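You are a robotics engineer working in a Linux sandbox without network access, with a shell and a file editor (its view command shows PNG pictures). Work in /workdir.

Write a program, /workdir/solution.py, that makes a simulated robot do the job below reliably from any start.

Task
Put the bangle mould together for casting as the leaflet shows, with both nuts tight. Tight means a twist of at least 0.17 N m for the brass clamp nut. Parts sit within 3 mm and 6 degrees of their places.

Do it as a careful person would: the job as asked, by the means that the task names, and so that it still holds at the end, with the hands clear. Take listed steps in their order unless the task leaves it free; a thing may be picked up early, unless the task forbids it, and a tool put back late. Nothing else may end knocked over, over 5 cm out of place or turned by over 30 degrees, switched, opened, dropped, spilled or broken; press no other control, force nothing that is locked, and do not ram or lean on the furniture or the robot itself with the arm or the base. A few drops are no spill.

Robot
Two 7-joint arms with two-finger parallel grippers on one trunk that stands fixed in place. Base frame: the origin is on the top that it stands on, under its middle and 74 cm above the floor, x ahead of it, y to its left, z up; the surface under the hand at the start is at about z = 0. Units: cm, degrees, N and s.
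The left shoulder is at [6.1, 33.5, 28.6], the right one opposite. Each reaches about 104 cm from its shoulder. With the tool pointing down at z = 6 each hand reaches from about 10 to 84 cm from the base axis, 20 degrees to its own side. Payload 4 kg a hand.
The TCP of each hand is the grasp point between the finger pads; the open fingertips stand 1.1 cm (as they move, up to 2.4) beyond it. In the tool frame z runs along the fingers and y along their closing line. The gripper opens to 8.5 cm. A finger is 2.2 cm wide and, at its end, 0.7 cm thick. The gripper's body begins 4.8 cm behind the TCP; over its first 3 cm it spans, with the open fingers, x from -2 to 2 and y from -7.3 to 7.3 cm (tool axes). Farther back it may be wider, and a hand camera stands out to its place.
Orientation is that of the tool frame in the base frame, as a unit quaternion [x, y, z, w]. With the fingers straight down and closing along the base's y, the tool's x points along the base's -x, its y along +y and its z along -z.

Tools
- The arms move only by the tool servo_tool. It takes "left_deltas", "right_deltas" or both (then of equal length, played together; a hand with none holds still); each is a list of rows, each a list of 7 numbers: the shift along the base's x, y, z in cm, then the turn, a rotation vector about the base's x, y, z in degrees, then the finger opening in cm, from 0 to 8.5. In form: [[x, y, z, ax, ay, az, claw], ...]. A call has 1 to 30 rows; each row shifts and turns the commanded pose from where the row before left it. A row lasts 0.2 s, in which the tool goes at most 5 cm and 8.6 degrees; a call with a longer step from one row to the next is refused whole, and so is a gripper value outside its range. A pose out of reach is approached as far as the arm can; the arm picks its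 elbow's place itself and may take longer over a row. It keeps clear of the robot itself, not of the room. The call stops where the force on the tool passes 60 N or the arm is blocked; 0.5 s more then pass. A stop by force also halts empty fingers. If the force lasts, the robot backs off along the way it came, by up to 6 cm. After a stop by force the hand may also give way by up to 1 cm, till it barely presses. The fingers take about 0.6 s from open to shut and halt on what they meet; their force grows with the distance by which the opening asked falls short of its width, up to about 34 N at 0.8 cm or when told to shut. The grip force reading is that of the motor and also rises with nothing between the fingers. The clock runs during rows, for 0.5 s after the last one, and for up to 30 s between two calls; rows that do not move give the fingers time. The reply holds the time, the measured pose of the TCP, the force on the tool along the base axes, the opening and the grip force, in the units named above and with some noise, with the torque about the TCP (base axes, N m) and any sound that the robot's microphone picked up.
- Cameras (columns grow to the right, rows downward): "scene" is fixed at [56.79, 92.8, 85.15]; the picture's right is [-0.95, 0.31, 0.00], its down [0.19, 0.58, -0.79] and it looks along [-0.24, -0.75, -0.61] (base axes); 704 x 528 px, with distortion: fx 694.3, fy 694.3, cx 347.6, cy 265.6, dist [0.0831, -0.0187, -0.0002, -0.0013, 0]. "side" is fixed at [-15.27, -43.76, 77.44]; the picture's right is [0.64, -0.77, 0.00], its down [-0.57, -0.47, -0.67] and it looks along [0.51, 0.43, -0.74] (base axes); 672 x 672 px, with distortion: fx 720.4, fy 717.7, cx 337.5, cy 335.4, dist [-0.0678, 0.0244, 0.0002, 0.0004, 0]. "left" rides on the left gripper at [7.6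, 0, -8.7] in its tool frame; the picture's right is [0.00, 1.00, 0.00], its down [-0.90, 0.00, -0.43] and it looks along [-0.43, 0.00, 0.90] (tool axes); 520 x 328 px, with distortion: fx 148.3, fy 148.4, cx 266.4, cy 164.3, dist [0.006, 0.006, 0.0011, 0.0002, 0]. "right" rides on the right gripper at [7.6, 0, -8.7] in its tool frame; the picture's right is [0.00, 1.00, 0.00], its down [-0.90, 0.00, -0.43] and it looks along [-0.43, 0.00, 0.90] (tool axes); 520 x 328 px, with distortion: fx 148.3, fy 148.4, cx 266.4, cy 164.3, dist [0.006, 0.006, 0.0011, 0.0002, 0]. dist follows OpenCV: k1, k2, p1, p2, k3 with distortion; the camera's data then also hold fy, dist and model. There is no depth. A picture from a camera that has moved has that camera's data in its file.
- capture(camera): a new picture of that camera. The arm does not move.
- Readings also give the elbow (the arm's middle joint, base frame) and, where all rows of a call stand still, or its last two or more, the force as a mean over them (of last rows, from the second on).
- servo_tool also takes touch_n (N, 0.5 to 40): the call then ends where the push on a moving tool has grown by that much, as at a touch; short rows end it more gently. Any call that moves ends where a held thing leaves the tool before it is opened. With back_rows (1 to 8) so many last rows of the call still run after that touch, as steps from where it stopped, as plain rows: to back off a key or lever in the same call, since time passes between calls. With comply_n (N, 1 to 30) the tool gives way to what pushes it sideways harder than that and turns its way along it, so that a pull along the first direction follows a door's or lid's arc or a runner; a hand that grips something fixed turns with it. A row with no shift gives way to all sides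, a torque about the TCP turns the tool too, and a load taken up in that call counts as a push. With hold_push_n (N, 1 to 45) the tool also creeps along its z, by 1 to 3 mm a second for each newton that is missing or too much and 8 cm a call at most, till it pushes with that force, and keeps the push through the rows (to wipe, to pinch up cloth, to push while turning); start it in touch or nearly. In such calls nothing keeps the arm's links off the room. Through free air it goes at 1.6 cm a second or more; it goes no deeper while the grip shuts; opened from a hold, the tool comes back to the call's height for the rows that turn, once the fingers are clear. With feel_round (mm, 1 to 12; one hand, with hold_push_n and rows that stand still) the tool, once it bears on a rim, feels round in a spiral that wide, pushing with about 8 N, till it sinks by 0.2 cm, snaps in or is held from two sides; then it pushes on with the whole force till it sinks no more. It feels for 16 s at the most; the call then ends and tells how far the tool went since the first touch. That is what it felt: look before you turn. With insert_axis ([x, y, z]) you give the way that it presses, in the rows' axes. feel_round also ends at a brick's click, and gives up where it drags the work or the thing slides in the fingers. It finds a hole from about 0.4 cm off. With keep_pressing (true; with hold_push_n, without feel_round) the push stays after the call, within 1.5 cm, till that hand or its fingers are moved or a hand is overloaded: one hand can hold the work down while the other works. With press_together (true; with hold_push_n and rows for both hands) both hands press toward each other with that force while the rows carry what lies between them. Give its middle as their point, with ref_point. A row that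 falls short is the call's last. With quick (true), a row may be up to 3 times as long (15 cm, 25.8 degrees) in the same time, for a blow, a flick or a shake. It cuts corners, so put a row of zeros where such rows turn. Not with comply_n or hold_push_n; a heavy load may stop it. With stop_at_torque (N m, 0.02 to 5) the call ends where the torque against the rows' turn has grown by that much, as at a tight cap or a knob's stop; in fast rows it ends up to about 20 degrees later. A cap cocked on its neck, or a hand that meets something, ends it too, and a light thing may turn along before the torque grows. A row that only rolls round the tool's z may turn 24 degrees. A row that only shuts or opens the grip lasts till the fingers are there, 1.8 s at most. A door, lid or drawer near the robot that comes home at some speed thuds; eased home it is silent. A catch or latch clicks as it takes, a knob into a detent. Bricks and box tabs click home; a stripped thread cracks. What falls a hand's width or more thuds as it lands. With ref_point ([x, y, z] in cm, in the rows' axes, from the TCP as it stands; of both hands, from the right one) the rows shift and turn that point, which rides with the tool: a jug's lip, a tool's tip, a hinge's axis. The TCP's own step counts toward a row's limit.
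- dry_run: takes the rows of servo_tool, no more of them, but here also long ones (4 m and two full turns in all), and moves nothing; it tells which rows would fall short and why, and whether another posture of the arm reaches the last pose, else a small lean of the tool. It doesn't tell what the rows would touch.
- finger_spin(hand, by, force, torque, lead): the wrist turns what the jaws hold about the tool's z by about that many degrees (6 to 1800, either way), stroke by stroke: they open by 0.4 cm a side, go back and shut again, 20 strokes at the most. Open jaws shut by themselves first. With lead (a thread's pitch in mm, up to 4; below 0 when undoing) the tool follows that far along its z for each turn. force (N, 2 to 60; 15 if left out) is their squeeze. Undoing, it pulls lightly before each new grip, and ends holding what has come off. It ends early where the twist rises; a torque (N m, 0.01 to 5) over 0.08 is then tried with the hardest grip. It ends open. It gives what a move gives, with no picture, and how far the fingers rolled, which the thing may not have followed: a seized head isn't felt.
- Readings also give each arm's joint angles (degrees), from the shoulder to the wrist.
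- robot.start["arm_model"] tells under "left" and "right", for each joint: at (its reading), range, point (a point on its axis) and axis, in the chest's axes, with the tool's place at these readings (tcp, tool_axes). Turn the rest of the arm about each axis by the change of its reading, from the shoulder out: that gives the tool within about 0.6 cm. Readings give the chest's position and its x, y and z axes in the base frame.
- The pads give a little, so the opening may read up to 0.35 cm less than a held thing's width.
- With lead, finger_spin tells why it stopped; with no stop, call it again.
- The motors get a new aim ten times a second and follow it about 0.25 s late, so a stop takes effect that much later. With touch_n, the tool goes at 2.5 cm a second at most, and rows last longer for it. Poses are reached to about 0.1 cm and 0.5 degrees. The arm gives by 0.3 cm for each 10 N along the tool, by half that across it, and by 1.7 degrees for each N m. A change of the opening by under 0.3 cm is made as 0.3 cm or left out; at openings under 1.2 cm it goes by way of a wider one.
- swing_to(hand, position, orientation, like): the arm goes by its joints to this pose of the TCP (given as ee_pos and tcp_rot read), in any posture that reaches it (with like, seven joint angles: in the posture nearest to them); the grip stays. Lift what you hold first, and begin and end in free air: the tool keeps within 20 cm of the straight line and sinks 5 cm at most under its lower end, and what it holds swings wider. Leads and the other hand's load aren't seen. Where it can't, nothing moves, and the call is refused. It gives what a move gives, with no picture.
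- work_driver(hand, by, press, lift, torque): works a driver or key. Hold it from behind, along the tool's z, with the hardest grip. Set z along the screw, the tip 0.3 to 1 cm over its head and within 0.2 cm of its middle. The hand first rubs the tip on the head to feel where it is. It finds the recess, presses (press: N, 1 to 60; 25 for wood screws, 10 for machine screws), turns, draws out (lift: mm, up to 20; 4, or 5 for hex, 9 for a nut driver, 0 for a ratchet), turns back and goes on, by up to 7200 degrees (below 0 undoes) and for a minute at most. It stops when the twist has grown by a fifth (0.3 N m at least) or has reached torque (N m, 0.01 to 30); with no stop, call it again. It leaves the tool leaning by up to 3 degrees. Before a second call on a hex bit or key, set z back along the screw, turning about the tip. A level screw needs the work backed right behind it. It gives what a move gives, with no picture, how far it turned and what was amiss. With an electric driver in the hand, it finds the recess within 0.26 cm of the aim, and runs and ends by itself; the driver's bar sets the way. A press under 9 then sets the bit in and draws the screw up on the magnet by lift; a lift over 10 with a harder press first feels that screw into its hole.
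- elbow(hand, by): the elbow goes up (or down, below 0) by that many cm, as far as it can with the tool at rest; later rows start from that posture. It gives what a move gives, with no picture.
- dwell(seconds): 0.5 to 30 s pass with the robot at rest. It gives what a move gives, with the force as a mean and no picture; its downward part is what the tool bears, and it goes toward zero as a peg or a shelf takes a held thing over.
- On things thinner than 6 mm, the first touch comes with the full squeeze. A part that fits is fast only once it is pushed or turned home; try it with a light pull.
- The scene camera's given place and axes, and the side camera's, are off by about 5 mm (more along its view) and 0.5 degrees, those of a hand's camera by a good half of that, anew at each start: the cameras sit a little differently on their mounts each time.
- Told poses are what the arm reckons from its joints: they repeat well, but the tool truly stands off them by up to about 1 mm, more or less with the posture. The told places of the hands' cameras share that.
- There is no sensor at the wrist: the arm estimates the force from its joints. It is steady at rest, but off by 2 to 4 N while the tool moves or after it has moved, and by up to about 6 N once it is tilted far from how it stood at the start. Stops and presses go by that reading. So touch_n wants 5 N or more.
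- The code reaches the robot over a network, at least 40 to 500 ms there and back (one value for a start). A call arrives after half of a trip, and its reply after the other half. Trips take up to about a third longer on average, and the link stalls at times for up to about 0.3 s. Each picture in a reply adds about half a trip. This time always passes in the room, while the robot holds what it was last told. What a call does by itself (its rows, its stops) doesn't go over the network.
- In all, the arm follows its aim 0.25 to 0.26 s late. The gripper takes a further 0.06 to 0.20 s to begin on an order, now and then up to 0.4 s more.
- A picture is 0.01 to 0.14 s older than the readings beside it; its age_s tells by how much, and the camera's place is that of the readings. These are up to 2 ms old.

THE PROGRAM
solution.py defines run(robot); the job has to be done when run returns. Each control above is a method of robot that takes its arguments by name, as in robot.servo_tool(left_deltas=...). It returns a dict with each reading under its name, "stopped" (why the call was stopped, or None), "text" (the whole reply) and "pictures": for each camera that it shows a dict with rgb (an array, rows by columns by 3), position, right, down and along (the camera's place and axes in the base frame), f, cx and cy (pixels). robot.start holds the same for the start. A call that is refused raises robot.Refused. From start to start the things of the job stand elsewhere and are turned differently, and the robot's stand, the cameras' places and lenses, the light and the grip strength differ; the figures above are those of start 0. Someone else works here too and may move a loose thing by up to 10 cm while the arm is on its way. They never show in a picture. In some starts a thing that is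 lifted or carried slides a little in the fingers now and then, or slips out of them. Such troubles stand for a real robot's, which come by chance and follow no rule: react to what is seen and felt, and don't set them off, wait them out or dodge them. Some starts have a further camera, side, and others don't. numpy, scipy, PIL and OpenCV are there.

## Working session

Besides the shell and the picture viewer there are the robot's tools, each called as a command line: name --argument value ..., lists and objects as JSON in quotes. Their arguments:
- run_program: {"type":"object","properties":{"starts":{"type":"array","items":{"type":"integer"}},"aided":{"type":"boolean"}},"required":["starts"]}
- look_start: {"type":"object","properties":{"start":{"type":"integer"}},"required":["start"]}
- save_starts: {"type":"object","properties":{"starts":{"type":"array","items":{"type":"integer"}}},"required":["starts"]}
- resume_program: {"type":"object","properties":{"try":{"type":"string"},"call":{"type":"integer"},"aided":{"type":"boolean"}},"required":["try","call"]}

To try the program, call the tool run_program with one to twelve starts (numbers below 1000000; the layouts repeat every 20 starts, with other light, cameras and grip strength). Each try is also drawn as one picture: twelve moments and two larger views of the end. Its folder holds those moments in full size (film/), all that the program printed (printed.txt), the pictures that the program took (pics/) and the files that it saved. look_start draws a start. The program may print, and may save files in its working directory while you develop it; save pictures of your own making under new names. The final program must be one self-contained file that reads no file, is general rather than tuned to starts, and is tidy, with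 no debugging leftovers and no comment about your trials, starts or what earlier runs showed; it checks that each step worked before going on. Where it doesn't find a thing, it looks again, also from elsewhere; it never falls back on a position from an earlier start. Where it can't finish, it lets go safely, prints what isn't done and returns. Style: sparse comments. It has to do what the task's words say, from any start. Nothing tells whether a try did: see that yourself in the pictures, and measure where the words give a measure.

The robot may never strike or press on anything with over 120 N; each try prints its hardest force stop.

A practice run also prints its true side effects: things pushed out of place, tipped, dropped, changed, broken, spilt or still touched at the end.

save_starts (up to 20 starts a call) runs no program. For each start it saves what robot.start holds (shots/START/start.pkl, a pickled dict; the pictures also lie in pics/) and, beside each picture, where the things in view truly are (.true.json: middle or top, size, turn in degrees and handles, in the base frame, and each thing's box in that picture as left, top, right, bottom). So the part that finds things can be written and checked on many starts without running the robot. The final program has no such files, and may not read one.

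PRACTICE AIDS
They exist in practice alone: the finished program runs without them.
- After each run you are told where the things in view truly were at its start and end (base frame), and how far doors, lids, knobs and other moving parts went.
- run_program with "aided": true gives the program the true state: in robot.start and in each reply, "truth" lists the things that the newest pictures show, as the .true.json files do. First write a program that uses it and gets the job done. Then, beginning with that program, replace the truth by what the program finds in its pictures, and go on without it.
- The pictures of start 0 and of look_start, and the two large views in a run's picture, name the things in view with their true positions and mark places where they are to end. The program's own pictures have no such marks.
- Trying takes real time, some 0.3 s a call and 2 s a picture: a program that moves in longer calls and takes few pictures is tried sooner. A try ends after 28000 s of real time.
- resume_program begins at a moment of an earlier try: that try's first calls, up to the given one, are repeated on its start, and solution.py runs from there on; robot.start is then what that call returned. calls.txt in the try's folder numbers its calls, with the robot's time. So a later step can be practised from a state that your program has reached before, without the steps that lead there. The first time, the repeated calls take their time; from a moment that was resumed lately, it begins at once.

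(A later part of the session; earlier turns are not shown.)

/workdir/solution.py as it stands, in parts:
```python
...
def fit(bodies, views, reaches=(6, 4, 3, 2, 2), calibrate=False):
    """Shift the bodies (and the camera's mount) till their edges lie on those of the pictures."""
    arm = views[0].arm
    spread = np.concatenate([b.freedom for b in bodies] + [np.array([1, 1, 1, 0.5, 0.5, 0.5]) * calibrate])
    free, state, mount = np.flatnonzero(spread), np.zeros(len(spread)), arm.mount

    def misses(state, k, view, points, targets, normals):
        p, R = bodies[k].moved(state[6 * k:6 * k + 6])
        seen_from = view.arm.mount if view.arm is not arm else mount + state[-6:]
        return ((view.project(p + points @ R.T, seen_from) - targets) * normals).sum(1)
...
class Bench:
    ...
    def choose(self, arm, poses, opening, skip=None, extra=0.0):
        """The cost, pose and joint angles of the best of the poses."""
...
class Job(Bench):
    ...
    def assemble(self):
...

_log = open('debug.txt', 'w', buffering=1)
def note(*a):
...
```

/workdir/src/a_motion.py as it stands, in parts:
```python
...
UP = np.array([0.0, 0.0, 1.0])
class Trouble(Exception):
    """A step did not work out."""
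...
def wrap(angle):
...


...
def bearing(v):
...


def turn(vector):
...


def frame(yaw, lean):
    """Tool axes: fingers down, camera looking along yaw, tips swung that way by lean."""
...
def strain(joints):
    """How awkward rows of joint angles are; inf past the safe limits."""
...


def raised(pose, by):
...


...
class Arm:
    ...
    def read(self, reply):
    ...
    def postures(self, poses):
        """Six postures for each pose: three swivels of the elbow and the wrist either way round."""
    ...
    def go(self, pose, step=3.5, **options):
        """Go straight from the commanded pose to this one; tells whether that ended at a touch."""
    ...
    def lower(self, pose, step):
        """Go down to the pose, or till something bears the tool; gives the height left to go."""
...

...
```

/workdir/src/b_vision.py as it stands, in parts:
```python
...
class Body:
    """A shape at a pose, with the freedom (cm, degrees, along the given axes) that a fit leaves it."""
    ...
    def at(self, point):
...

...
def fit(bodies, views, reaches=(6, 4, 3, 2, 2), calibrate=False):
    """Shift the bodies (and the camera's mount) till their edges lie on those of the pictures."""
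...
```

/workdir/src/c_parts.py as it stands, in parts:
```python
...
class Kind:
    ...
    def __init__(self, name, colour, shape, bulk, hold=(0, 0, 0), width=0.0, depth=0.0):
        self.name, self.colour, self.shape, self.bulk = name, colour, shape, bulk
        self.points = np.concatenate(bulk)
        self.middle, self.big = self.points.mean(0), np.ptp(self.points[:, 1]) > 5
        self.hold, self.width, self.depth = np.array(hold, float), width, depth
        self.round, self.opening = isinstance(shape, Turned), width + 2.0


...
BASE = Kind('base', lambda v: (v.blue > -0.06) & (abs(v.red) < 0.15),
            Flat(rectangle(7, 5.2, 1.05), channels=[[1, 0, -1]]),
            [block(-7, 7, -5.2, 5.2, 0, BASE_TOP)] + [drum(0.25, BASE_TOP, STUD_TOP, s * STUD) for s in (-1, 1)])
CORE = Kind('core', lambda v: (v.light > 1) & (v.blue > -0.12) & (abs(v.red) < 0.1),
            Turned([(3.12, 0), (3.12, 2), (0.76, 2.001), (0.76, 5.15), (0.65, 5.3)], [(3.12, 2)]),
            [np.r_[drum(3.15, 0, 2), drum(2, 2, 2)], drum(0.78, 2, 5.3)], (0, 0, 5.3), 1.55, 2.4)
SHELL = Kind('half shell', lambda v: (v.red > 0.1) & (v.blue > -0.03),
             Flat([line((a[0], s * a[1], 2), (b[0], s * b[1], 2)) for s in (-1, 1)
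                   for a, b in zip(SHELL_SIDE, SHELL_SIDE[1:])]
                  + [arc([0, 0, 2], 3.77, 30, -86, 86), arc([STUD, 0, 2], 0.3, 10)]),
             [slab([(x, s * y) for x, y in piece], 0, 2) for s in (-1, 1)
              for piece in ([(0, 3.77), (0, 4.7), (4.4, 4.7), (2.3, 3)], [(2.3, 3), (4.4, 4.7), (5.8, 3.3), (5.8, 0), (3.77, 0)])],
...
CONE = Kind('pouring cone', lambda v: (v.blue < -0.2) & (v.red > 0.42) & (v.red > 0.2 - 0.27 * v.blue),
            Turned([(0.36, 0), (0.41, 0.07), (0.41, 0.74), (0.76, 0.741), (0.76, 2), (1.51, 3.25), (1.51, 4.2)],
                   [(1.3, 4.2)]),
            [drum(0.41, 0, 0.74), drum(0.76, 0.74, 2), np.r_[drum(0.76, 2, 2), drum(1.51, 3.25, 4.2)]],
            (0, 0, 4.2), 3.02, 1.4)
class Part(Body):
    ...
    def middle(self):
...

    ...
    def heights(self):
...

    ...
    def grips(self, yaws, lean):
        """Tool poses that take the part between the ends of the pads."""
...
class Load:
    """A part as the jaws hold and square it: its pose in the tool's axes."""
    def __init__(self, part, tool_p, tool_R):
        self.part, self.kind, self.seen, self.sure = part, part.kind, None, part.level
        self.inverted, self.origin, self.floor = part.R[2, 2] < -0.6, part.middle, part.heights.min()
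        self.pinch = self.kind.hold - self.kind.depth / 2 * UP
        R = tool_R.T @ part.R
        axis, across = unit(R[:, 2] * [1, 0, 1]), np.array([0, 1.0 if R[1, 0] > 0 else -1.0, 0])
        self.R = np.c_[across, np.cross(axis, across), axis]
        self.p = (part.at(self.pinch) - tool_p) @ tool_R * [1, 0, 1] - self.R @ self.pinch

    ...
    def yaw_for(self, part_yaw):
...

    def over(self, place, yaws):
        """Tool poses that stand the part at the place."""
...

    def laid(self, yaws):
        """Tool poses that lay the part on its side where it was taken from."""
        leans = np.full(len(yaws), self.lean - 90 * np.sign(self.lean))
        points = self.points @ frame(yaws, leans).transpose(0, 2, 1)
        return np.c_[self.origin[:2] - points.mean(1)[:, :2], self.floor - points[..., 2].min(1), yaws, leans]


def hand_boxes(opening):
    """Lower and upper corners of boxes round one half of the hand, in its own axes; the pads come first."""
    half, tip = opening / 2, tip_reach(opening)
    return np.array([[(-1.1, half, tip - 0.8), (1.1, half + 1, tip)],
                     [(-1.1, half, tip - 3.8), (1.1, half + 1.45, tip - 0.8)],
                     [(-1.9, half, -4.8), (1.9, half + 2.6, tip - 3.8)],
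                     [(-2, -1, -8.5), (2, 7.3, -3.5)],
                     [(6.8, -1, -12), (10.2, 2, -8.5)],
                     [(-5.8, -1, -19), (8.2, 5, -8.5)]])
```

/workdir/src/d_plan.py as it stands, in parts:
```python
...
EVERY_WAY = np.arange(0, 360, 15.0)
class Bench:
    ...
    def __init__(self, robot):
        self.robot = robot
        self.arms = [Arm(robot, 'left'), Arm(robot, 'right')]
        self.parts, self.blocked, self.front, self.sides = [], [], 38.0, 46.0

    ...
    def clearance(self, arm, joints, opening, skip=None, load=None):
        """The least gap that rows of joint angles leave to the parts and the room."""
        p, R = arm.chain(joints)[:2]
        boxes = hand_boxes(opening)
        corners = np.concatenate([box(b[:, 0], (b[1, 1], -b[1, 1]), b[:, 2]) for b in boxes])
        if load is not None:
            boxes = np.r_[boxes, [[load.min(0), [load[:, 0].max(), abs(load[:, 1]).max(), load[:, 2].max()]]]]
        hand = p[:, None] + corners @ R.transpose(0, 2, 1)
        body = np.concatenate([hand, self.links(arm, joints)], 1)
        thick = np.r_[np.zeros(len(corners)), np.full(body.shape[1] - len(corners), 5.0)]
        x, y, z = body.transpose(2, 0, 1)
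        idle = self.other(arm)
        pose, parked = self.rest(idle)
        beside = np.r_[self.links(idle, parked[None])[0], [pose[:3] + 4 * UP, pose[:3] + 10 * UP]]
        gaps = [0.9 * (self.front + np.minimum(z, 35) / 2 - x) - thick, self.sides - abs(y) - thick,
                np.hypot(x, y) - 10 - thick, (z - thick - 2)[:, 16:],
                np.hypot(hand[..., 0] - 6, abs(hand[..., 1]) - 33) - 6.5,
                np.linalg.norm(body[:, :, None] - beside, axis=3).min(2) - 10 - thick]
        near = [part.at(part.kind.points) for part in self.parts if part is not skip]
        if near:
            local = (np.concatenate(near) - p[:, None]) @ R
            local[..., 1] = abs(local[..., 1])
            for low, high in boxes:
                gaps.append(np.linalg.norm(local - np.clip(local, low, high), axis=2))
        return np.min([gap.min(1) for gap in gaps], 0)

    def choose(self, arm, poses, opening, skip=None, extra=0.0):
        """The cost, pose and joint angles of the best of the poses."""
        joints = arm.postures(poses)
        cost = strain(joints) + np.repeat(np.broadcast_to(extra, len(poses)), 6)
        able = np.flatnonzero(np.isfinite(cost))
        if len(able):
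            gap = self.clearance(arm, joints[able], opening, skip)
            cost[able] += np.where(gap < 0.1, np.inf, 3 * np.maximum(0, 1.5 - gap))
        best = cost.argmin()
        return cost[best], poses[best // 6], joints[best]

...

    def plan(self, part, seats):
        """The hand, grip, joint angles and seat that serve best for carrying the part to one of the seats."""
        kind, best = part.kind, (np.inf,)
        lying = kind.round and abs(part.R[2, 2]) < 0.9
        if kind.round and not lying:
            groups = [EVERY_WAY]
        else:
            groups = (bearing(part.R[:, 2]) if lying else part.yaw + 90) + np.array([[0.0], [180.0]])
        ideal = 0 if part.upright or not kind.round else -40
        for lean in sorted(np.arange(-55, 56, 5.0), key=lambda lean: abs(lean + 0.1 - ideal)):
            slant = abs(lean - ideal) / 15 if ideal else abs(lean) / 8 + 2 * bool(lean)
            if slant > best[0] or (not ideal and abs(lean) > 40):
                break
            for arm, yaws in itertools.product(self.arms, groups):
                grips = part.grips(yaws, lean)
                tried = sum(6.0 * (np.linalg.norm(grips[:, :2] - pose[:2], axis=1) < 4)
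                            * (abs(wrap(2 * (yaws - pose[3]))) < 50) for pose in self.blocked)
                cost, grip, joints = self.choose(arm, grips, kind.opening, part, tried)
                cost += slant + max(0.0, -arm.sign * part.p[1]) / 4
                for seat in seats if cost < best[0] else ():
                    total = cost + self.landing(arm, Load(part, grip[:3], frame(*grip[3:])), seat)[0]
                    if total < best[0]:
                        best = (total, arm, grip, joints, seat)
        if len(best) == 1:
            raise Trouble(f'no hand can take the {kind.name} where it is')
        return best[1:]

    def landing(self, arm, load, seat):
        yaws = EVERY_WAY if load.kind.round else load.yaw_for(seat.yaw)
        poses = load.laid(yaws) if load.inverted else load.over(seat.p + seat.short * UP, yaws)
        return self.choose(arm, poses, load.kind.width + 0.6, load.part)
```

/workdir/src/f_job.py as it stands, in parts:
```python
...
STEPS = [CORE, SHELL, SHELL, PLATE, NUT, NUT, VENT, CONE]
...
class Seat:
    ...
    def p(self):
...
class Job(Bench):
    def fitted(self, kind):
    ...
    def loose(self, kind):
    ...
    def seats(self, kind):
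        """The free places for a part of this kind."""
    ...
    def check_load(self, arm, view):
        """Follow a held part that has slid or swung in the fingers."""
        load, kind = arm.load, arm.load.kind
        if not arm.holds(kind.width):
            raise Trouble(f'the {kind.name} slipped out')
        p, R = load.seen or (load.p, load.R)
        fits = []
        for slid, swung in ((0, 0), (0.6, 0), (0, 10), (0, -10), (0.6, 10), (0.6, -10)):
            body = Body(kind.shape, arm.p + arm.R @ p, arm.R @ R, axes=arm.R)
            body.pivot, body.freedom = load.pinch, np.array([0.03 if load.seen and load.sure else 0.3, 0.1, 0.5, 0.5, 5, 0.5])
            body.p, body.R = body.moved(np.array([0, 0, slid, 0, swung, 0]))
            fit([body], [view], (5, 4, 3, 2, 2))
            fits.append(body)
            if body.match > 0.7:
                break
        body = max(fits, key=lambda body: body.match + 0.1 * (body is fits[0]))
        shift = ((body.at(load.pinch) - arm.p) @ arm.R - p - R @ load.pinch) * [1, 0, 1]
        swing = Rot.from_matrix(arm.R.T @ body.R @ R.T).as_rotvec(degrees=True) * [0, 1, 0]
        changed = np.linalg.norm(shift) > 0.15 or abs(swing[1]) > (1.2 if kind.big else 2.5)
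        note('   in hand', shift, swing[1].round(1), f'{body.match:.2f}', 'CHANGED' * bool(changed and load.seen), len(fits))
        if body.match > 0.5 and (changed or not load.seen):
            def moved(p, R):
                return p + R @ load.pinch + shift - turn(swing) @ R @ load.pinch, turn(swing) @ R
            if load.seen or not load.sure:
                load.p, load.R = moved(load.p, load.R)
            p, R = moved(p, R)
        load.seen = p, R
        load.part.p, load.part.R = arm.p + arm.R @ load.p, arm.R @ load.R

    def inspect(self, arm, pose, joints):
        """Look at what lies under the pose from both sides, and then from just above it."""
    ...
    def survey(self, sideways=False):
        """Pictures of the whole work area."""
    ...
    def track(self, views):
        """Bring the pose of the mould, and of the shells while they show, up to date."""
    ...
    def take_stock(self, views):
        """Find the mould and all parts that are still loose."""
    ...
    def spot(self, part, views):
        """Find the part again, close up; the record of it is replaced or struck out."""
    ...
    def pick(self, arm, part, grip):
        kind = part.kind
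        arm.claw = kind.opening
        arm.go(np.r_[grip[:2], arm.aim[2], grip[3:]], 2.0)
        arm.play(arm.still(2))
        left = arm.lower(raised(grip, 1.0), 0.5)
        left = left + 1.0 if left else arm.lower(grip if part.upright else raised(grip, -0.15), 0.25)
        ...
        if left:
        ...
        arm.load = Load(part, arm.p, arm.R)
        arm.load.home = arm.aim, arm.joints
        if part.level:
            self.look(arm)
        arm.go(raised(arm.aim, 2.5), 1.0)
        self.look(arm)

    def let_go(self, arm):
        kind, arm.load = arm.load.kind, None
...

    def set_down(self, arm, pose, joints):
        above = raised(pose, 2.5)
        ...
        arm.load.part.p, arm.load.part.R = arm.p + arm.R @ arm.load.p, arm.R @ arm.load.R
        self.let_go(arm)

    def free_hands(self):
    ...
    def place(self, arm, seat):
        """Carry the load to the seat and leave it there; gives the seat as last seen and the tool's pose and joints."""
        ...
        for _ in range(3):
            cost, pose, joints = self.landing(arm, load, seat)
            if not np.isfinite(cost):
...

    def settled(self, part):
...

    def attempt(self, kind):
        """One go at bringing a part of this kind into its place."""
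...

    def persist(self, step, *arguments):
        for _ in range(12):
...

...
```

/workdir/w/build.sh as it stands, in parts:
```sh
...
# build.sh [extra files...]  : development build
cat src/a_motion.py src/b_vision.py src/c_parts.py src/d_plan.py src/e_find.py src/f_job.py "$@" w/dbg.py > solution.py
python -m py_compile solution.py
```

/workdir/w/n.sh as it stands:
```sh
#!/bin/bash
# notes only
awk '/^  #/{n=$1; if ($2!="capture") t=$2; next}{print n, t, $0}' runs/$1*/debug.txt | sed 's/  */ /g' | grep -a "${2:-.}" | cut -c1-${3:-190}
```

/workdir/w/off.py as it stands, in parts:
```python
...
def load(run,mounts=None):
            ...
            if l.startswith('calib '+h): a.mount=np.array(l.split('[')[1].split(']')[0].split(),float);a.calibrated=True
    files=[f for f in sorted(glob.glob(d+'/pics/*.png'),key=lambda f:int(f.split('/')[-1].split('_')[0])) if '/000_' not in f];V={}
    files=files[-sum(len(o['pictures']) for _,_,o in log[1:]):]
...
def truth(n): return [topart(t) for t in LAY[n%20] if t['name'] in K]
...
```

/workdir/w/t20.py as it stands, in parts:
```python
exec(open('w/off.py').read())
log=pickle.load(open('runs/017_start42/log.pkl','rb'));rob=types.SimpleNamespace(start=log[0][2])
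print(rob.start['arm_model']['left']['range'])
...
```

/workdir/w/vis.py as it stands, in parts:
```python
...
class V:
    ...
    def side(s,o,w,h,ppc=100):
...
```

```bash
cd /workdir; cat > w/t21.py <<'E'
exec(open('w/off.py').read())
log=pickle.load(open('runs/017_start42/log.pkl','rb'));rob=types.SimpleNamespace(start=log[0][2])
def note(*a): pass
import inspect as I
src=open('src/d_plan.py').read().replace("return np.min([gap.min(1) for gap in gaps], 0)","self.gaps=np.array([gap.min(1) for gap in gaps]).T;return np.min([gap.min(1) for gap in gaps], 0)")
exec(src);exec(open('src/f_job.py').read())
def show(n,kind,idx,skipk):
    job=Job(rob);job.parts=truth(n)
    job.front=max([38]+[p.middle[0]+6 for p in job.parts]);job.sides=max([46]+[abs(p.middle[1])+6 for p in job.parts])
    part=job.loose(kind)[idx]
    for k in STEPS[:skipk]:
        q=[p for p in job.loose(k) if p is not part][0];seat=job.seats(k)[0];q.p,q.R,q.fitted=seat.p,turn([0,0,seat.yaw]),True
    print(n,part.p,part.yaw,job.front,job.sides)
    lying=kind.round and abs(part.R[2,2])<.9
    for arm in job.arms:
      for yaw in (bearing(part.R[:,2]) if lying else part.yaw+90)+np.array([0,180.]):
        for lean in (-45,-35,-25,-15,0,15,25,35,45):
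            g=part.grips(np.array([yaw]),lean);J=arm.postures(g);s=strain(J);b=s.argmin()
            if not np.isfinite(s[b]): 
                if abs(J[0]).max()<179 and abs(J[0,3])<146: print(arm.side,round(yaw),lean,'J',J[0].round())
                continue
            job.clearance(arm,J[b:b+1],kind.opening,part);gp=job.gaps[0].round(1)
            print(arm.side,round(yaw),lean,round(s[b],1),gp,[round(job.landing(arm,Load(part,g[0,:3],frame(*g[0,3:])),st)[0],1) for st in job.seats(kind)])
show(9,SHELL,1,2);show(2,SHELL,0,1);show(14,CONE,0,7)
E
python w/t21.py | sed 's/np.float64//g'; w/n.sh 017_start42 "locate\|PICK" 170 | tail -12
```

```text
9 [28.198 26.107  0.5  ] 86.0 38 46
left 176 15 0.6 [ 1.6  7.9 21.9  3.  13.5 49.7  7.8  7.5  7.2  6.  13.4 11.4] [(4.2)]
left 176 25 0.3 [-0.2  7.9 22.6  2.6 14.8 49.7  7.9  7.5  7.2  6.1 12.6 10.5] [(4.4)]
left 176 35 0.2 [-2.4  8.  23.4  2.2 14.8 49.8  7.9  7.5  7.1  6.  11.9  9.7] [(4.2)]
left 176 45 0.1 [-5.4  8.1 24.3  0.6 14.9 50.1  7.9  7.5  6.9  5.5 11.3  8.9] [(3.8)]
left 356 -45 2.2 [-5.4  0.4 28.1  1.6 14.9 50.1  7.9  7.5  6.9  5.5 15.   8.9] [(6.6)]
left 356 -35 2.2 [ 0.1  0.7 27.4  2.2 13.4 49.8  7.9  7.5  7.1  6.  15.   9.7] [(5.1)]
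left 356 -25 2.3 [ 4.   1.2 26.   2.6 11.  49.7  7.9  7.5  7.2  6.1 14.7 10.6] [(5.0)]
left 356 -15 2.4 [ 5.8  1.7 24.7  3.   8.8 49.7  7.8  7.5  7.2  6.  14.1 11.4] [(4.6)]
right 176 -45 0.7 [ 8.5  7.3 -5.9  1.6 -0.5 -0.4  7.8  7.4  6.5  4.2 14.8  8.2] [(inf)]
right 176 -35 0.5 [ 8.3  7.4 -4.5  2.2  1.1 -3.4  7.8  7.4  6.6  4.6 15.   9.1] [(inf)]
right 176 -25 0.4 [ 8.1  7.5 -2.4  2.6  3.4 -5.3  7.8  7.4  6.7  5.  15.   9.8] [(inf)]
right 176 -15 0.2 [ 8.1  7.6  0.2  3.   6.1 -8.2  7.8  7.4  6.8  5.4 14.9 10.2] [(inf)]
right 176 0 0.0 [  4.8   7.8   4.5   3.3  10.9 -11.7   7.8   7.4   7.    5.7  14.6  11. ] [(4.8)]
right 176 15 0.3 [ 1.6  7.9  6.6  3.  13.5 -6.8  7.8  7.5  7.2  6.  13.4 11.4] [(4.3)]
right 176 25 J [ 60.  79.   0.  19. -22.  93. -63.]
right 356 -25 J [ 60.  79.   0.  19. -22.  93. 117.]
right 356 -15 0.3 [ 5.8  7.9  6.6  3.   8.8 -6.8  7.8  7.5  7.2  6.  14.1 11.4] [(4.0)]
right 356 0 0.1 [  8.    7.8   4.5   3.3   6.  -11.7   7.8   7.4   7.    5.7  13.1  11. ] [(4.0)]
right 356 15 0.2 [ 8.1  7.6  0.2  3.   3.  -8.2  7.8  7.4  6.8  5.4 12.5 10.2] [(inf)]
right 356 25 0.3 [ 8.1  7.5 -2.4  2.6  1.4 -4.   7.8  7.4  6.7  5.  11.9  9.8] [(inf)]
right 356 35 0.5 [ 8.3  7.4 -4.5  2.2 -0.4 -1.1  7.8  7.4  6.6  4.6 11.1  9. ] [(inf)]
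right 356 45 0.6 [ 8.5  7.3 -5.9  0.6 -1.5  2.4  7.8  7.4  6.5  4.2 10.5  8.2] [(inf)]
2 [33.8   35.651  0.5  ] -179.0 38 46
left -89 -45 2.4 [ 3.5  9.  14.5  1.6  9.4 31.8  6.1  4.3  3.2  3.1 13.   3.3] [(inf), (inf)]
left -89 -35 2.5 [ 3.9  7.7 16.3  2.2  9.4 36.1  6.   4.8  3.9  4.  14.1  5.1] [(inf), (5.4)]
left -89 -25 2.6 [ 4.2  5.2 18.2  2.6  9.4 41.1  5.9  5.3  4.5  4.9 15.   6.8] [(inf), (5.1)]
left -89 -15 J [  14.   30.    0.  145.   57.   17. -161.]
left -89 0 J [ -7.  27.   0. 146.   0.   7. -84.]
left -89 15 2.0 [ 4.6 -8.3 28.6  3.   9.4 58.2  5.5  5.7  6.6  8.1 17.8 11.8] [(4.0), (5.0)]
left -89 25 1.3 [ 4.4 -8.1 28.2  2.6  9.5 59.9  5.4  5.7  7.3  8.9 18.2 13. ] [(inf), (6.1)]
left -89 35 1.1 [  4.1 -13.   30.5   2.2   9.7  62.    5.4   5.9   7.9   9.6  18.6  14. ] [(inf), (inf)]
left -89 45 0.8 [  3.7 -17.4  32.7   0.6   9.9  62.9   5.5   6.1   8.5  10.3  18.8  15. ] [(inf), (inf)]
left 91 -45 2.2 [  3.7 -22.3  32.9   1.6   9.9  60.3   5.5   6.1   8.5  10.3  15.2  15. ] [(inf), (inf)]
left 91 -35 2.2 [  4.1 -17.8  32.    2.2   9.7  57.9   5.4   5.9   7.9   9.6  14.1  14. ] [(5.8), (inf)]
left 91 -25 2.2 [  4.4 -13.1  30.2   2.6   9.5  55.7   5.4   5.7   7.3   8.9  13.   13. ] [(5.7), (5.7)]
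left 91 -15 2.1 [ 4.6 -8.3 28.6  3.   9.4 53.8  5.5  5.7  6.6  8.1 11.8 11.8] [(5.5), (5.0)]
left 91 0 J [ -7.  27.   0. 146.   0.   7.  96.]
left 91 15 J [ 14.  30.   0. 145.  57.  17.  19.]
left 91 25 1.6 [ 4.2  8.9 18.2  2.6  9.3 41.1  6.   5.3  4.5  4.9  5.2  5.8] [(inf), (4.1)]
left 91 35 1.4 [ 3.9  8.9 16.3  2.2  9.4 36.1  6.   4.8  3.9  4.   3.2  3.7] [(inf), (inf)]
left 91 45 1.1 [ 3.6  9.  14.5  0.6  9.3 31.8  6.1  4.3  3.2  3.1  1.9  1.6] [(inf), (inf)]
right -89 -45 0.8 [ 3.6  9.   7.5  1.6  9.3 -0.5  6.1  4.3  3.1  3.1 13.   3.2] [(5.7), (inf)]
right -89 -35 0.7 [ 3.9  7.7  6.2  2.2  9.4 -3.   6.   4.8  3.9  4.  14.1  5.1] [(5.9), (4.6)]
right -89 -25 0.2 [ 4.2  5.2  5.3  2.6  9.3 -5.2  6.   5.3  4.5  4.9 15.   6.8] [(5.7), (4.6)]
right -89 -15 0.1 [ 4.5  3.   4.9  3.   9.4 -9.6  5.9  5.6  5.   5.7 15.8  8.2] [(4.0), (4.2)]
right -89 0 J [71. 77.  0. 18.  0. 84. 20.]
right 91 0 J [  71.   77.    0.   18.    0.   84. -160.]
right 91 15 0.7 [ 4.5  7.2  4.9  3.   9.4 -9.6  5.9  5.6  5.   5.7  7.2  7.6] [(4.0), (4.0)]
right 91 25 0.5 [ 4.2  8.9  5.3  2.6  9.3 -5.2  6.   5.3  4.5  4.9  5.2  5.8] [(5.5), (4.3)]
right 91 35 0.7 [ 3.9  8.9  6.2  2.2  9.4 -1.1  6.   4.8  3.9  4.   3.2  3.7] [(5.5), (inf)]
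right 91 45 1.0 [3.6 9.  7.5 0.6 9.3 2.3 6.1 4.3 3.1 3.1 1.8 1.5] [(5.2), (inf)]
14 [ 40.259 -31.208   0.556] -36.0 48.05167882033356 46
left -36 15 0.6 [ 2.3  6.5  6.9  2.  17.1 -4.7 27.1 26.4 25.  24.1 19.9 19.7] [(inf)]
left -36 25 0.5 [ 2.4  7.1  6.5  1.7 15.2 -5.1 27.2 26.  24.1 22.8 18.5 18.2] [(inf)]
left -36 35 0.6 [ 2.6  7.6  5.   1.2 13.7 -3.4 27.2 25.6 23.2 21.2 17.1 16.4] [(inf)]
left -36 45 1.1 [ 2.7  8.1  3.7 -0.4 12.7 -0.4 27.3 25.2 22.5 19.8 16.  14.1] [(inf)]
left 144 -45 1.0 [ 2.8  8.1  3.7  0.7 13.6 -1.2 27.3 25.3 22.5 19.9 28.6 15.8] [(inf)]
left 144 -35 0.6 [ 2.6  7.6  5.   1.2 14.9 -3.4 27.2 25.6 23.2 21.2 30.8 18.3] [(inf)]
left 144 -25 0.2 [ 2.4  6.9  6.5  1.7 16.7 -5.1 27.2 26.  24.1 22.8 32.8 20.3] [(inf)]
left 144 -15 0.1 [ 2.3  5.6  6.9  2.  18.8 -4.7 27.1 26.4 25.  24.1 34.4 21.8] [(inf)]
right -36 -45 1.7 [-6.  -9.7 32.8  0.6 27.3 58.  26.8 27.1 28.4 29.1 31.9 31.1] [(3.9)]
right -36 -35 1.6 [-3.1 -8.3 31.6  1.2 26.7 56.3 26.7 27.  27.8 28.3 29.9 29.2] [(4.5)]
right -36 -25 1.5 [-1.1 -6.4 30.3  1.7 24.8 54.7 26.7 26.8 27.2 27.4 27.7 27.3] [(4.5)]
right -36 -15 1.1 [ 0.4  2.5 25.4  2.  23.1 53.3 26.8 26.8 26.6 26.5 25.5 25.4] [(inf)]
right -36 0 0.7 [ 2.1  5.4 23.3  2.4 20.8 49.8 27.  26.8 25.8 25.3 22.4 22.4] [(inf)]
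right -36 15 1.5 [ 2.3  6.5 21.3  2.  17.1 46.7 27.1 26.4 25.  24.1 19.9 19.7] [(inf)]
right -36 25 2.4 [ 2.4  7.1 20.   1.7 15.2 44.3 27.2 26.  24.1 22.8 18.5 18.2] [(inf)]
right -36 35 J [ 26.  43.   0. 145. 127.  39. -11.]
right 144 -35 J [ 26.  43.   0. 145. 127.  39. 169.]
right 144 -25 1.5 [ 2.4  6.9 20.   1.7 16.7 44.3 27.1 26.  24.1 22.8 32.8 20.3] [(inf)]
right 144 -15 1.6 [ 2.3  5.6 21.3  2.  18.8 47.8 27.1 26.4 25.  24.1 34.4 21.8] [(inf)]
right 144 0 0.3 [ 1.1  4.  23.3  2.4 22.8 51.5 27.  26.8 25.8 25.3 36.3 24.3] [(5.9)]
right 144 15 0.2 [-1.6  1.1 25.4  2.  25.  54.6 26.8 26.8 26.6 26.5 37.8 27. ] [(inf)]
right 144 25 0.2 [-3.3 -0.5 26.9  1.7 26.7 55.5 26.7 26.8 27.2 27.4 38.6 28.8] [(6.0)]
right 144 35 0.2 [-5.1 -3.  28.4  1.2 27.3 56.3 26.7 27.  27.8 28.3 39.2 30.5] [(6.0)]
right 144 45 0.3 [-8.  -5.6 29.8 -0.4 27.3 57.2 26.8 27.1 28.4 29.1 39.6 32.2] [(3.6)]
#29 74.7 locate plate [ 29.75 -14.85 1.7 ] t0 y89.9 r0.92 m0.89 c0.94; [30.27 25.43 1.72] t2 y2.3 r0.36 m0.58 c0.00;
#29 74.7 locate base [28.31 8.99 1.51] t0 y73.2 r0.60 m0.57 c0.95; [ 29.73 -15.81 1.51] t0 y94.6 r0.10 m0.23 c0.12;
#46 124.4 locate base [28.38 8.61 1.51] t0 y72.8 r0.90 m0.88 c0.93; [ 30.76 -11.69 1.51] t0 y90.0 r0.29 m0.39 c0.30;
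#46 124.4 locate core [18.56 27.38 2.44] t0 y0.0 r0.85 m0.86 c0.76; [33.14 36.02 2.06] t4 y0.0 r0.27 m0.49 c0.00;
#46 124.4 locate half shell [29.54 26.08 1.45] t0 y92.3 r0.94 m0.93 c0.87; [30.58 35.56 1.36] t0 y-179.5 r0.88 m0.86 c0.86; [30.58 35.57 1.35] t0 y-179.5 r0.88 m0.86 c0.8
#46 124.4 locate plate [ 29.74 -15.03 1.43] t0 y89.9 r0.82 m0.79 c0.95; [30.3 25.16 1.15] t0 y2.3 r0.33 m0.49 c0.00;
#46 124.4 locate nut [ 17.45 -23.95 2.17] t0 y-0.0 r0.63 m0.70 c0.66; [ 17.45 -23.96 2.17] t0 y0.0 r0.62 m0.69 c0.66; [ 22.33 -16.58 2.08] t0 y0.0 r0.59 m0.74 c0.51;
#46 124.4 locate vent tube [ 23.5 -29.66 2.16] t0 y0.0 r0.64 m0.74 c0.60; [ 23.5 -29.66 2.16] t0 y0.0 r0.64 m0.74 c0.60;
#46 124.4 locate pouring cone [ 27.48 -23.64 2.96] t0 y0.0 r0.67 m0.63 c0.88; [ 27.87 -22.08 4.53] t9 y-0.3 r0.29 m0.40 c0.70;
#46 124.4 PICK core left [ 19. 27.13 6.01 150. 25. ] [ 26.78 30.33 0. 138.53 2.32 36.13 1.04]
#54 167.1 locate core [18.5 27.38 2.45] t0 y0.0 r0.77 m0.87 c0.31; [18.5 27.38 2.45] t0 y0.0 r0.77 m0.87 c0.31;
#83 206.2 locate core [28.29 8.56 3.13] t0 y72.9 r0.86 m0.86 c0.83; [28.3 8.56 3.14] t0 y-0.0 r0.86 m0.85 c0.83;
```

```bash
cd /workdir; cat > w/replay.py <<'E'
import sys,glob,pickle,types,os,time
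class Done(BaseException): pass
class Replay:
    class Refused(Exception): pass
    def __init__(s,run,upto=10**9):
        d='runs/'+run;s.log=pickle.load(open(d+'/log.pkl','rb'));s.start=s.log[0][2];s.i=0;s.upto=upto
        f=[f for f in sorted(glob.glob(d+'/pics/*.png'),key=lambda f:int(f.split('/')[-1].split('_')[0])) if '/000_' not in f]
        s.files=f[-sum(len(o['pictures']) for _,_,o in s.log[1:]):]
    def __getattr__(s,name):
        def call(**kw):
            import cv2
            s.i+=1
            if s.i>=len(s.log) or s.i>s.upto: raise Done('end')
            n,k,o=s.log[s.i]
            if n!=name: raise Done(f'mismatch {s.i} {n} {name}')
            o=dict(o);o['pictures']={c:dict(p,rgb=cv2.imread(s.files.pop(0))[...,::-1]) for c,p in o['pictures'].items()}
            return o
        return call
def replay(run,upto=10**9,own=True,quiet=True):
    g={}
    src=open(f'runs/{run}/solution.py').read().split("_log = open('debug.txt'")[0] if own else ''.join(open(f).read() for f in sorted(glob.glob('src/*.py')))
    exec(compile(src,'sol','exec'),g);g['np'].set_printoptions(suppress=True,precision=2,linewidth=170)
    r=Replay(run,upto);g['note']=(lambda *a:None) if quiet else (lambda *a:print(r.i,*a));job=g['Job'](r)
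    try: job.assemble()
    except (Done,g['Trouble']) as e: print('stopped',r.i,repr(e))
    return g,job
E
cat > w/t22.py <<'E'
exec(open('w/replay.py').read())
g,job=replay('017_start42');globals().update(g)
print(job.front,job.sides)
for p in job.parts: print(p.kind.name,p.p,round(p.yaw,1),p.fitted)
part=job.loose(SHELL)[0]
for arm in job.arms:
  for yaw in part.yaw+90+np.array([0,180.]):
    for lean in (-15,-5,0,5,15,25):
        gr=part.grips(np.array([yaw]),lean);c=job.choose(arm,gr,SHELL.opening,part)
        print(arm.side,round(yaw),lean,round(c[0],1),c[2].round(),[round(float(job.landing(arm,Load(part,gr[0,:3],frame(*gr[0,3:])),st)[0]),1) for st in job.seats(SHELL)])
E
python w/t22.py
```

```text
stopped 83 Trouble('no hand can take the half shell where it is')
37.54973399948146 46.0
core [28.29  8.56  1.12] 72.9 True
base [28.32  8.55  0.  ] 72.9 True
half shell [29.67 22.81  0.45] 92.3 False
half shell [33.85 35.59  0.36] -179.5 False
plate [ 29.74 -15.02   0.61] -90.1 False
nut [ 17.45 -23.95   0.74] -0.0 False
nut [ 22.33 -16.58   0.65] 0.0 False
vent tube [ 23.5  -29.66   0.21] 0.0 False
pouring cone [ 27.48 -23.64   0.66] 0.0 False
left 182 -15 inf [ 21.  30.   0. 159. -14. -24.  -9.] [inf, 4.5]
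left 182 -5 inf [180. 180. 180. 180. 180. 180. 180.] [4.3, 4.4]
left 182 0 inf [ 13.  28.   0. 144.   0.   8. -15.] [4.2, 4.4]
left 182 5 inf [ 11.  29.   0. 139.  -4.  17. -10.] [4.0, 4.2]
left 182 15 inf [  9.  33.   0. 130.  -5.  32.  -6.] [3.8, 4.7]
left 182 25 inf [  7.  39.   0. 121.  -6.  45.  -5.] [inf, 5.8]
left 362 -15 inf [  9.  33.   0. 130.  -5.  32. 174.] [5.3, 4.8]
left 362 -5 inf [ 11.  29.   0. 139.  -4.  17. 170.] [5.4, 4.1]
left 362 0 inf [ 13.  28.   0. 144.   0.   8. 165.] [5.0, 4.0]
left 362 5 inf [180. 180. 180. 180. 180. 180. 180.] [4.8, 3.8]
left 362 15 inf [ 21.  30.   0. 159. -14. -24. 171.] [inf, 3.7]
left 362 25 inf [ 31.  49.   0. 171. -15. -62. 157.] [inf, 3.9]
right 182 -15 inf [ 76.  58.   0.  65.  18.  54. -84.] [3.8, 3.9]
right 182 -5 inf [ 71.  60.   0.  59.   5.  59. -71.] [3.7, 3.8]
right 182 0 inf [ 69.  61.   0.  56.   0.  63. -66.] [3.7, 3.8]
right 182 5 inf [ 66.  63.   0.  52.  -5.  68. -62.] [3.6, 3.8]
right 182 15 inf [ 62.  68.   0.  42. -13.  78. -56.] [3.7, 4.0]
right 182 25 inf [ 59.  76.   0.  27. -21.  91. -54.] [inf, 5.5]
right 362 -15 inf [ 62.  68.   0.  42. -13.  78. 124.] [3.8, 4.0]
right 362 -5 inf [ 66.  63.   0.  52.  -5.  68. 118.] [3.7, 3.8]
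right 362 0 inf [ 69.  61.   0.  56.   0.  63. 114.] [3.7, 3.8]
right 362 5 inf [ 71.  60.   0.  59.   5.  59. 109.] [3.7, 3.7]
right 362 15 inf [76. 58.  0. 65. 18. 54. 96.] [3.8, 3.8]
right 362 25 inf [80. 58.  0. 69. 32. 52. 82.] [5.3, 4.0]
```

```bash
cd /workdir; python - <<'E'
def sub(p,*pairs):
    s=open(p).read()
    for a,b in zip(pairs[::2],pairs[1::2]):
        assert s.count(a)==1,(p,a,s.count(a))
        s=s.replace(a,b)
    open(p,'w').write(s)
open('w/ed.py','w').write('''def sub(p,*pairs):
    s=open(p).read()
    for a,b in zip(pairs[::2],pairs[1::2]):
        assert s.count(a)==1,(p,a,s.count(a))
        s=s.replace(a,b)
    open(p,'w').write(s)
def between(p,a,b,new):
    s=open(p).read();assert s.count(a)==1,(a,s.count(a));i=s.index(a);j=s.index(b,i+1) if b else len(s)
    open(p,'w').write(s[:i]+new+s[j:])
''')
exec(open('w/ed.py').read())
sub('src/c_parts.py','width + 2.0','width + 1.2',
"""        self.inverted, self.origin, self.floor = part.R[2, 2] < -0.6, part.middle, part.heights.min()
""","""        self.upright, self.origin = part.upright, np.r_[part.middle[:2], part.heights.min()]
""")
between('src/c_parts.py','    def laid(self','\n\ndef hand_boxes','''    def laid(self, spot, yaws):
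        """Tool poses that put the part down at the spot: upright if it was so, or else on its side."""
        leans = np.full(len(yaws), self.lean if self.upright else self.lean - 90 * np.sign(self.lean))
        points = self.points @ frame(yaws, leans).transpose(0, 2, 1)
        return np.c_[spot[:2] - points.mean(1)[:, :2], spot[2] - points[..., 2].min(1), yaws, leans]
''')
sub('src/d_plan.py',"self.parts, self.blocked, self.front, self.sides = [], [], 38.0, 46.0",
"self.parts, self.blocked, self.vacated = [], [], []\n        self.front, self.sides = 38.0, 46.0",
"def choose(self, arm, poses, opening, skip=None, extra=0.0):","def choose(self, arm, poses, opening, skip, extra=0.0, load=None):",
"gap = self.clearance(arm, joints[able], opening, skip)","gap = self.clearance(arm, joints[able], opening, skip, load)")
between('src/d_plan.py','    def plan(self',None,'''    def plan(self, part, seats):
        """The cost, hand, grip, joint angles and seat that serve best for carrying the part to one of the seats."""
        kind, best = part.kind, (np.inf,)
        lying = kind.round and abs(part.R[2, 2]) < 0.9
        if kind.round and not lying:
            groups = [EVERY_WAY]
        else:
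            groups = (bearing(part.R[:, 2]) if lying else part.yaw + 90) + np.array([[0.0], [180.0]])
        ideal = 0 if part.upright or not kind.round or (lying and seats == [None]) else -40
        for lean in sorted(np.arange(-55, 56, 5.0), key=lambda lean: abs(lean + 0.1 - ideal)):
            slant = abs(lean - ideal) / 15 if ideal else abs(lean) / 8 + 2 * bool(lean)
            if slant > best[0] or (not ideal and abs(lean) > 40):
                break
            for arm, yaws in itertools.product(self.arms, groups):
                grips = part.grips(yaws, lean)
                tried = sum(6.0 * (np.linalg.norm(grips[:, :2] - pose[:2], axis=1) < 4)
                            * (abs(wrap(2 * (yaws - pose[3]))) < 50) for pose in self.blocked)
                cost, grip, joints = self.choose(arm, grips, kind.opening, part, tried)
                cost += slant + max(0.0, -arm.sign * part.p[1]) / 4
                for seat in seats if cost < best[0] else ():
                    total = cost + self.landing(arm, Load(part, grip[:3], frame(*grip[3:])), seat, grip)[0]
                    if total < best[0]:
                        best = (total, arm, grip, joints, seat)
        return best

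    def landing(self, arm, load, seat, grip):
        """The cost, pose and joint angles for bringing the load to a seat; with none, to a free spot, turned anew."""
        opening = load.kind.width + 0.6
        if seat:
            yaws = EVERY_WAY if load.kind.round else load.yaw_for(seat.yaw)
            return self.choose(arm, load.over(seat.p + seat.short * UP, yaws), opening, load.part)
        poses = np.concatenate([load.laid(spot, EVERY_WAY) for spot in self.vacated[-2:] or [load.origin]])
        return self.choose(arm, poses, opening, load.part, 3.0 * (abs(wrap(poses[:, 3] - grip[3])) < 45), load.points)
''')
p='src/f_job.py'
between(p,"        p, R = load.seen or (load.p, load.R)","        shift = ((body.at",'''        p, R = load.seen or (load.p, load.R)
        fits, sideways = [], 0.03 if load.seen and load.sure else 0.3
        for slid, swung, hinge in ((0, 0, 0), (0, 0, 5), (0.6, 0, 0), (0.6, 0, 5), (0, 10, 5), (0, -10, 5)):
            body = Body(kind.shape, arm.p + arm.R @ p, arm.R @ R, (sideways, 0.1, 0.5, 0.5, hinge, 0.5), frame(arm.pose[3], 0))
            body.pivot = load.pinch
            body.p, body.R = body.moved(np.array([0, 0, slid, 0, swung, 0]))
            fit([body], [view], (5, 4, 3, 2, 2))
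            fits.append((body.match - (0.04 if kind.big else 0.1) * bool(hinge) - 0.05 * bool(slid or swung), body))
            if hinge and body.match > 0.7:
                break
        body = max(fits, key=lambda option: option[0])[1]
''')
sub(p,"'CHANGED' * bool(changed and load.seen), len(fits))","'CHANGED' * bool(changed and load.seen), np.round([f[1].match for f in fits], 2))")
sub(p,"""        arm.load.home = arm.aim, arm.joints
        if part.level:
""","""        arm.load.home = arm.aim, arm.joints
        if part.level and kind.big and part.p[2] < 0.7:
            self.vacated.append(arm.load.origin)
        if part.level:
""")
between(p,"    def let_go(self","    def set_down",'''    def let_go(self, arm, press_to=None):
        """Open and rise clear; if a pose is given, first press the part down with the fingertips as far as that."""
        kind, arm.load = arm.load.kind, None
        arm.grip(kind.width + 0.8)
        if press_to is not None:
            arm.go(raised(arm.aim, kind.depth + 0.7), 1.0)
            arm.grip(kind.width - 0.9)
            note('   pressed', arm.lower(press_to, 0.2), arm.p[2] - press_to[2])
        arm.go(raised(arm.aim, 4.5), 1.0)
        arm.claw = 8.5

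''')
sub(p,"cost, pose, joints = self.landing(arm, load, seat)","cost, pose, joints = self.landing(arm, load, seat, arm.aim)",
"""                self.let_go(arm)
                load.part.p""","""                self.let_go(arm, raised(arm.aim, -0.6) if load.kind is SHELL else None)
                load.part.p""")
between(p,"    def attempt(self","    def persist",'''    def next_move(self, kind):
        """The part to take, with its plan: one that lies on the mould first, or else the harder one."""
        parts, centre = self.loose(kind), self.fitted(BASE)[0].p
        parts = [part for part in parts if np.linalg.norm(part.middle - centre) < 9] or parts
        for seats in (self.seats(kind), [None]):
            plans = [(*self.plan(part, seats), part) for part in parts]
            plans = [plan for plan in plans if np.isfinite(plan[0])]
            if plans:
                return max(plans, key=lambda plan: plan[0])[1:]
        raise Trouble(f'no hand can take the {kind.name} where it is')

    def attempt(self, kind):
        """One go at bringing a part of this kind into its place."""
        for sideways in (False, True):
            if len(self.loose(kind) + self.fitted(kind)) < STEPS.count(kind):
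                self.take_stock(self.survey(sideways))
        if any(self.settled(part) for part in self.loose(kind)):
            return
        if not self.loose(kind):
            raise Trouble(f'the {kind.name} is not to be found')
        arm, grip, joints, seat, expected = self.next_move(kind)
        note('PICK', kind.name, arm.side, grip, joints, 'RELAY' * (not seat))
        part = self.spot(expected, self.inspect(arm, grip, joints))
        if self.settled(part):
            return
        axis = 2 if kind.round else 0
        if np.linalg.norm(part.middle - expected.middle) > 1 or part.R[:, axis] @ expected.R[:, axis] < 0.97:
            raise Trouble(f'the {kind.name} keeps moving')
        askew = bearing(part.R[:, axis]) - bearing(expected.R[:, axis]) if abs(part.R[2, axis]) < 0.9 else 0
        self.pick(arm, part, part.grips(np.array([grip[3] + askew]), grip[4])[0])
        if not seat:
            cost, *landing = self.landing(arm, arm.load, None, grip)
            self.set_down(arm, *(landing if np.isfinite(cost) else arm.load.home))
            raise Trouble(f'the {kind.name} lies awkwardly')
        last = self.place(arm, seat)
        try:
            part.fitted = True
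            views = self.inspect(arm, *last)
            self.track(views)
        except Trouble:
            self.parts.remove(part)
            raise
        part.fitted = False
        if not self.settled(self.spot(part, views)):
            raise Trouble(f'the {kind.name} did not stay in its place')

''')
E
python - <<'E'
s=open('/workdir/w/t20.py').read()
a=s.index("        part=job.loose");
s=s[:a]+'''        try:
            arm,grip,joints,seat,part=job.next_move(kind)
            out.append(f'{kind.name[:4]} {arm.side[0]}{grip[4]:.0f}')
            if not seat:
                L=Load(part,grip[:3],frame(*grip[3:]));c,pose,_=job.landing(arm,L,None,grip);R=frame(*pose[3:]);part.p,part.R=pose[:3]+R@L.p,R@L.R
                arm,grip,joints,seat,part=job.next_move(kind);out[-1]+=f' RELAY {arm.side[0]}{grip[4]:.0f} {bool(seat)}';seat=seat or job.seats(kind)[0]
        except Trouble as e:
            part=job.loose(kind)[0];out.append(f'{kind.name[:4]} FAIL{part.middle}');seat=job.seats(kind)[0]
        if kind.big: job.vacated.append(np.r_[part.middle[:2],.5])
        part.p,part.R,part.fitted=seat.p,turn([0,0,seat.yaw]),True
    print(n,' | '.join(out))
'''
open('/workdir/w/t20.py','w').write(s)
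E
time python w/t20.py
```

```text
[[-175.0, 175.0], [-126.0, 126.0], [-175.0, 175.0], [2.0, 145.0], [-175.0, 175.0], [-117.0, 117.0], [-175.0, 175.0]]
0 core l15 | half l0 | half l0 | plat r0 | nut r5 | nut r0 | vent r15 | pour r0
1 core l10 | half l0 | half l0 | plat r0 | nut r15 | nut r15 | vent r0 | pour r0
2 core l25 | half l5 | half l25 | plat r0 | nut r20 | nut r-5 | vent r15 | pour r5
3 core l0 | half l0 | half l0 | plat r0 | nut r10 | nut r0 | vent r-35 | pour r0
4 core l5 | half l0 | half l0 | plat r0 | nut r5 | nut r0 | vent r20 | pour r-40
5 core l25 | half l5 | half l5 | plat r0 | nut r0 | nut r0 | vent r0 | pour r10
6 core l5 | half l0 | half l0 | plat r0 | nut r0 | nut r0 | vent r5 | pour r0
7 core l0 | half l0 | half l0 | plat r0 | nut r0 | nut r0 | vent r0 | pour r0
8 core l0 | half l0 | half l0 | plat r0 | nut r10 | nut r10 | vent r0 | pour r0
9 core l25 | half l5 | half l10 RELAY l25 False | plat r0 | nut r20 | nut r10 | vent r0 | pour r0
10 core l20 | half l5 | half l0 | plat r0 | nut r20 | nut r10 | vent r25 | pour r0
11 core l25 | half l5 | half l5 | plat r0 | nut r15 | nut r0 | vent r-45 | pour r30
12 core l25 | half l5 | half l0 | plat r0 | nut r5 | nut r0 | vent r5 | pour r30
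13 core l0 | half l0 | half l0 | plat r0 | nut r30 | nut r20 | vent r0 | pour r10
14 core l10 | half l0 | half l0 | plat r0 | nut r10 | nut r5 | vent r0 | pour r0 RELAY r-45 True
15 core l15 | half l0 | half l0 | plat r5 | nut r25 | nut r20 | vent r0 | pour r10
16 core l0 | half l0 | half l0 | plat r0 | nut r20 | nut r0 | vent r15 | pour r0
17 core l15 | half l0 | half l0 | plat r0 | nut r15 | nut r0 | vent r0 | pour r10
18 core l20 | half l5 | half l0 | plat r0 | nut r25 | nut r15 | vent r10 | pour r5
19 core l25 | half l15 | half l5 | plat r0 | nut r15 | nut r5 | vent r10 | pour r10
real	2m49.188s
user	2m43.737s
sys	0m5.381s
```

```bash
cd /workdir; cat > w/t21.py <<'E'
exec(open('w/off.py').read())
log=pickle.load(open('runs/017_start42/log.pkl','rb'));rob=types.SimpleNamespace(start=log[0][2])
def note(*a): pass
src=open('src/d_plan.py').read().replace("return np.min([gap.min(1) for gap in gaps], 0)","self.gaps=np.array([gap.min(1) for gap in gaps]).T;return np.min([gap.min(1) for gap in gaps], 0)")
exec(src);exec(open('src/f_job.py').read())
def show(n):
    job=Job(rob);job.parts=truth(n);b=job.fitted(BASE)[0];print(n,'base',b.p,b.yaw)
    q=job.loose(CORE)[0];seat=job.seats(CORE)[0];q.p,q.R,q.fitted=seat.p,turn([0,0,seat.yaw]),True
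    arm=job.arms[0]
    for part in job.loose(SHELL):
      print(part.at(SHELL.hold),part.yaw,job.plan(part,job.seats(SHELL))[0])
      yaw=part.yaw+90
      for lean in (-25,-15,-10,-5,5,10,15,25):
            g=part.grips(np.array([yaw]),lean);J=arm.postures(g);s=strain(J);b=s.argmin()
            if not np.isfinite(s[b]): continue
            job.clearance(arm,J[b:b+1],SHELL.opening,part);print(lean,round(s[b],1),job.gaps[0].round(1))
            L=Load(part,g[0,:3],frame(*g[0,3:]))
            for st in job.seats(SHELL):
                P=L.over(st.p+st.short*UP,L.yaw_for(st.yaw));J=arm.postures(P);s=strain(J);b=s.argmin()
                job.clearance(arm,J[b:b+1],2.8,part);print('      ',P[0].round(1),round(s[b],1),job.gaps[0].round(1))
show(9)
E
python w/t21.py | sed 's/np.float64//g'
```

```text
9 base [27.  14.7  0. ] 172.0
[28.974 37.604  2.5  ] -94.0 9.5916201610056
-25 2.1 [ 3.6  1.1 21.4  2.5 11.4 47.3  3.   2.6  2.5  3.8 12.7  8.4]
       [ 22.3  14.9   6.  262.  -25. ] 1.8 [11.8 20.1 -2.1  4.5 11.6 21.7  0.2  0.9  0.9  2.9 10.4  7.9]
       [ 31.7  14.5   6.  442.  -25. ] 2.1 [ 2.5  9.5 18.6  4.5 16.2 34.4  0.2  0.9  0.9  3.  10.4  8. ]
-15 2.2 [ 5.4  1.1 21.   2.9  9.3 48.5  3.   2.6  2.8  4.4 12.1  9. ]
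       [ 22.3  15.1   6.  262.  -15. ] 1.6 [11.9 16.3  6.8  4.8 10.3 26.7  0.3  1.   0.9  2.9 10.3  7.9]
       [ 31.7  14.3   6.  442.  -15. ] 1.3 [ 2.8 11.1 17.6  4.8 16.9 32.5  0.3  1.   0.9  2.9 10.3  7.9]
-10 2.3 [ 6.3  1.  20.9  3.   8.3 49.   3.   2.6  2.9  4.5 11.7  9.4]
       [ 22.3  15.2   5.9 262.  -10. ] 1.5 [11.8 15.3  7.5  5.   9.7 29.3  0.3  1.   0.8  2.8 10.3  7.8]
       [ 31.7  14.2   5.9 442.  -10. ] 1.0 [ 2.9 11.8 17.1  5.  17.3 31.4  0.3  1.   0.8  2.8 10.3  7.8]
-5 2.5 [ 7.2  1.  21.   3.2  7.4 49.6  3.   2.6  3.   4.7 11.4  9.6]
       [ 22.3  15.3   5.9 262.   -5. ] 1.4 [11.7 14.4  8.5  5.1  9.2 31.5  0.2  1.   0.8  2.8 10.2  7.8]
       [ 31.7  14.1   5.9 442.   -5. ] 0.7 [ 3.  12.6 16.7  5.1 17.7 30.4  0.2  0.9  0.8  2.8 10.2  7.8]
[28.526 30.796  2.5  ] 86.0 7.910801161761874
5 1.0 [ 3.7  7.8 21.3  3.2 11.7 49.7  3.   2.6  3.   4.7 10.9  9.6]
       [ 22.4  15.4   5.9 262.    5. ] inf [11.4 12.9 10.1  5.1  8.1 34.8  0.2  1.   0.8  2.8 10.3  7.8]
       [ 31.6  14.    5.9 442.    5. ] 0.5 [ 3.3 14.2 14.8  5.1 18.3 28.5  0.2  0.9  0.8  2.8 10.3  7.8]
10 0.7 [ 2.6  7.8 21.6  3.  12.6 49.7  3.   2.6  2.9  4.5 10.6  9.4]
       [ 22.4  15.5   5.9 262.   10. ] inf [11.3 12.2 10.7  5.   7.6 36.6  0.3  1.   0.8  2.8 10.4  7.8]
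       [ 31.6  13.9   5.9 442.   10. ] 0.5 [ 3.4 15.1 13.5  5.  18.5 27.   0.3  0.9  0.8  2.8 10.4  7.8]
15 0.6 [ 1.6  7.9 21.9  2.9 13.5 49.7  3.   2.6  2.8  4.4 10.4  9.1]
       [ 22.4  15.6   6.  262.   15. ] inf [11.2 11.5 11.3  4.8  7.3 37.5  0.3  1.   0.9  2.9 10.5  7.9]
       [ 31.6  13.8   6.  442.   15. ] 0.5 [ 3.6 16.  12.3  4.8 18.8 24.9  0.3  0.9  0.9  2.9 10.5  7.9]
25 0.3 [-0.2  7.9 22.6  2.5 14.7 49.7  3.   2.6  2.5  3.9  9.9  8.4]
       [ 22.4  15.8   6.  262.   25. ] inf [10.9  9.7 12.4  4.5  7.2 39.2  0.2  0.9  0.9  2.9 10.7  7.9]
       [ 31.6  13.6   6.  442.   25. ] 0.4 [ 3.4 18.  10.1  4.5 19.3 19.7  0.2  0.9  0.9  2.9  8.5  7.9]
```

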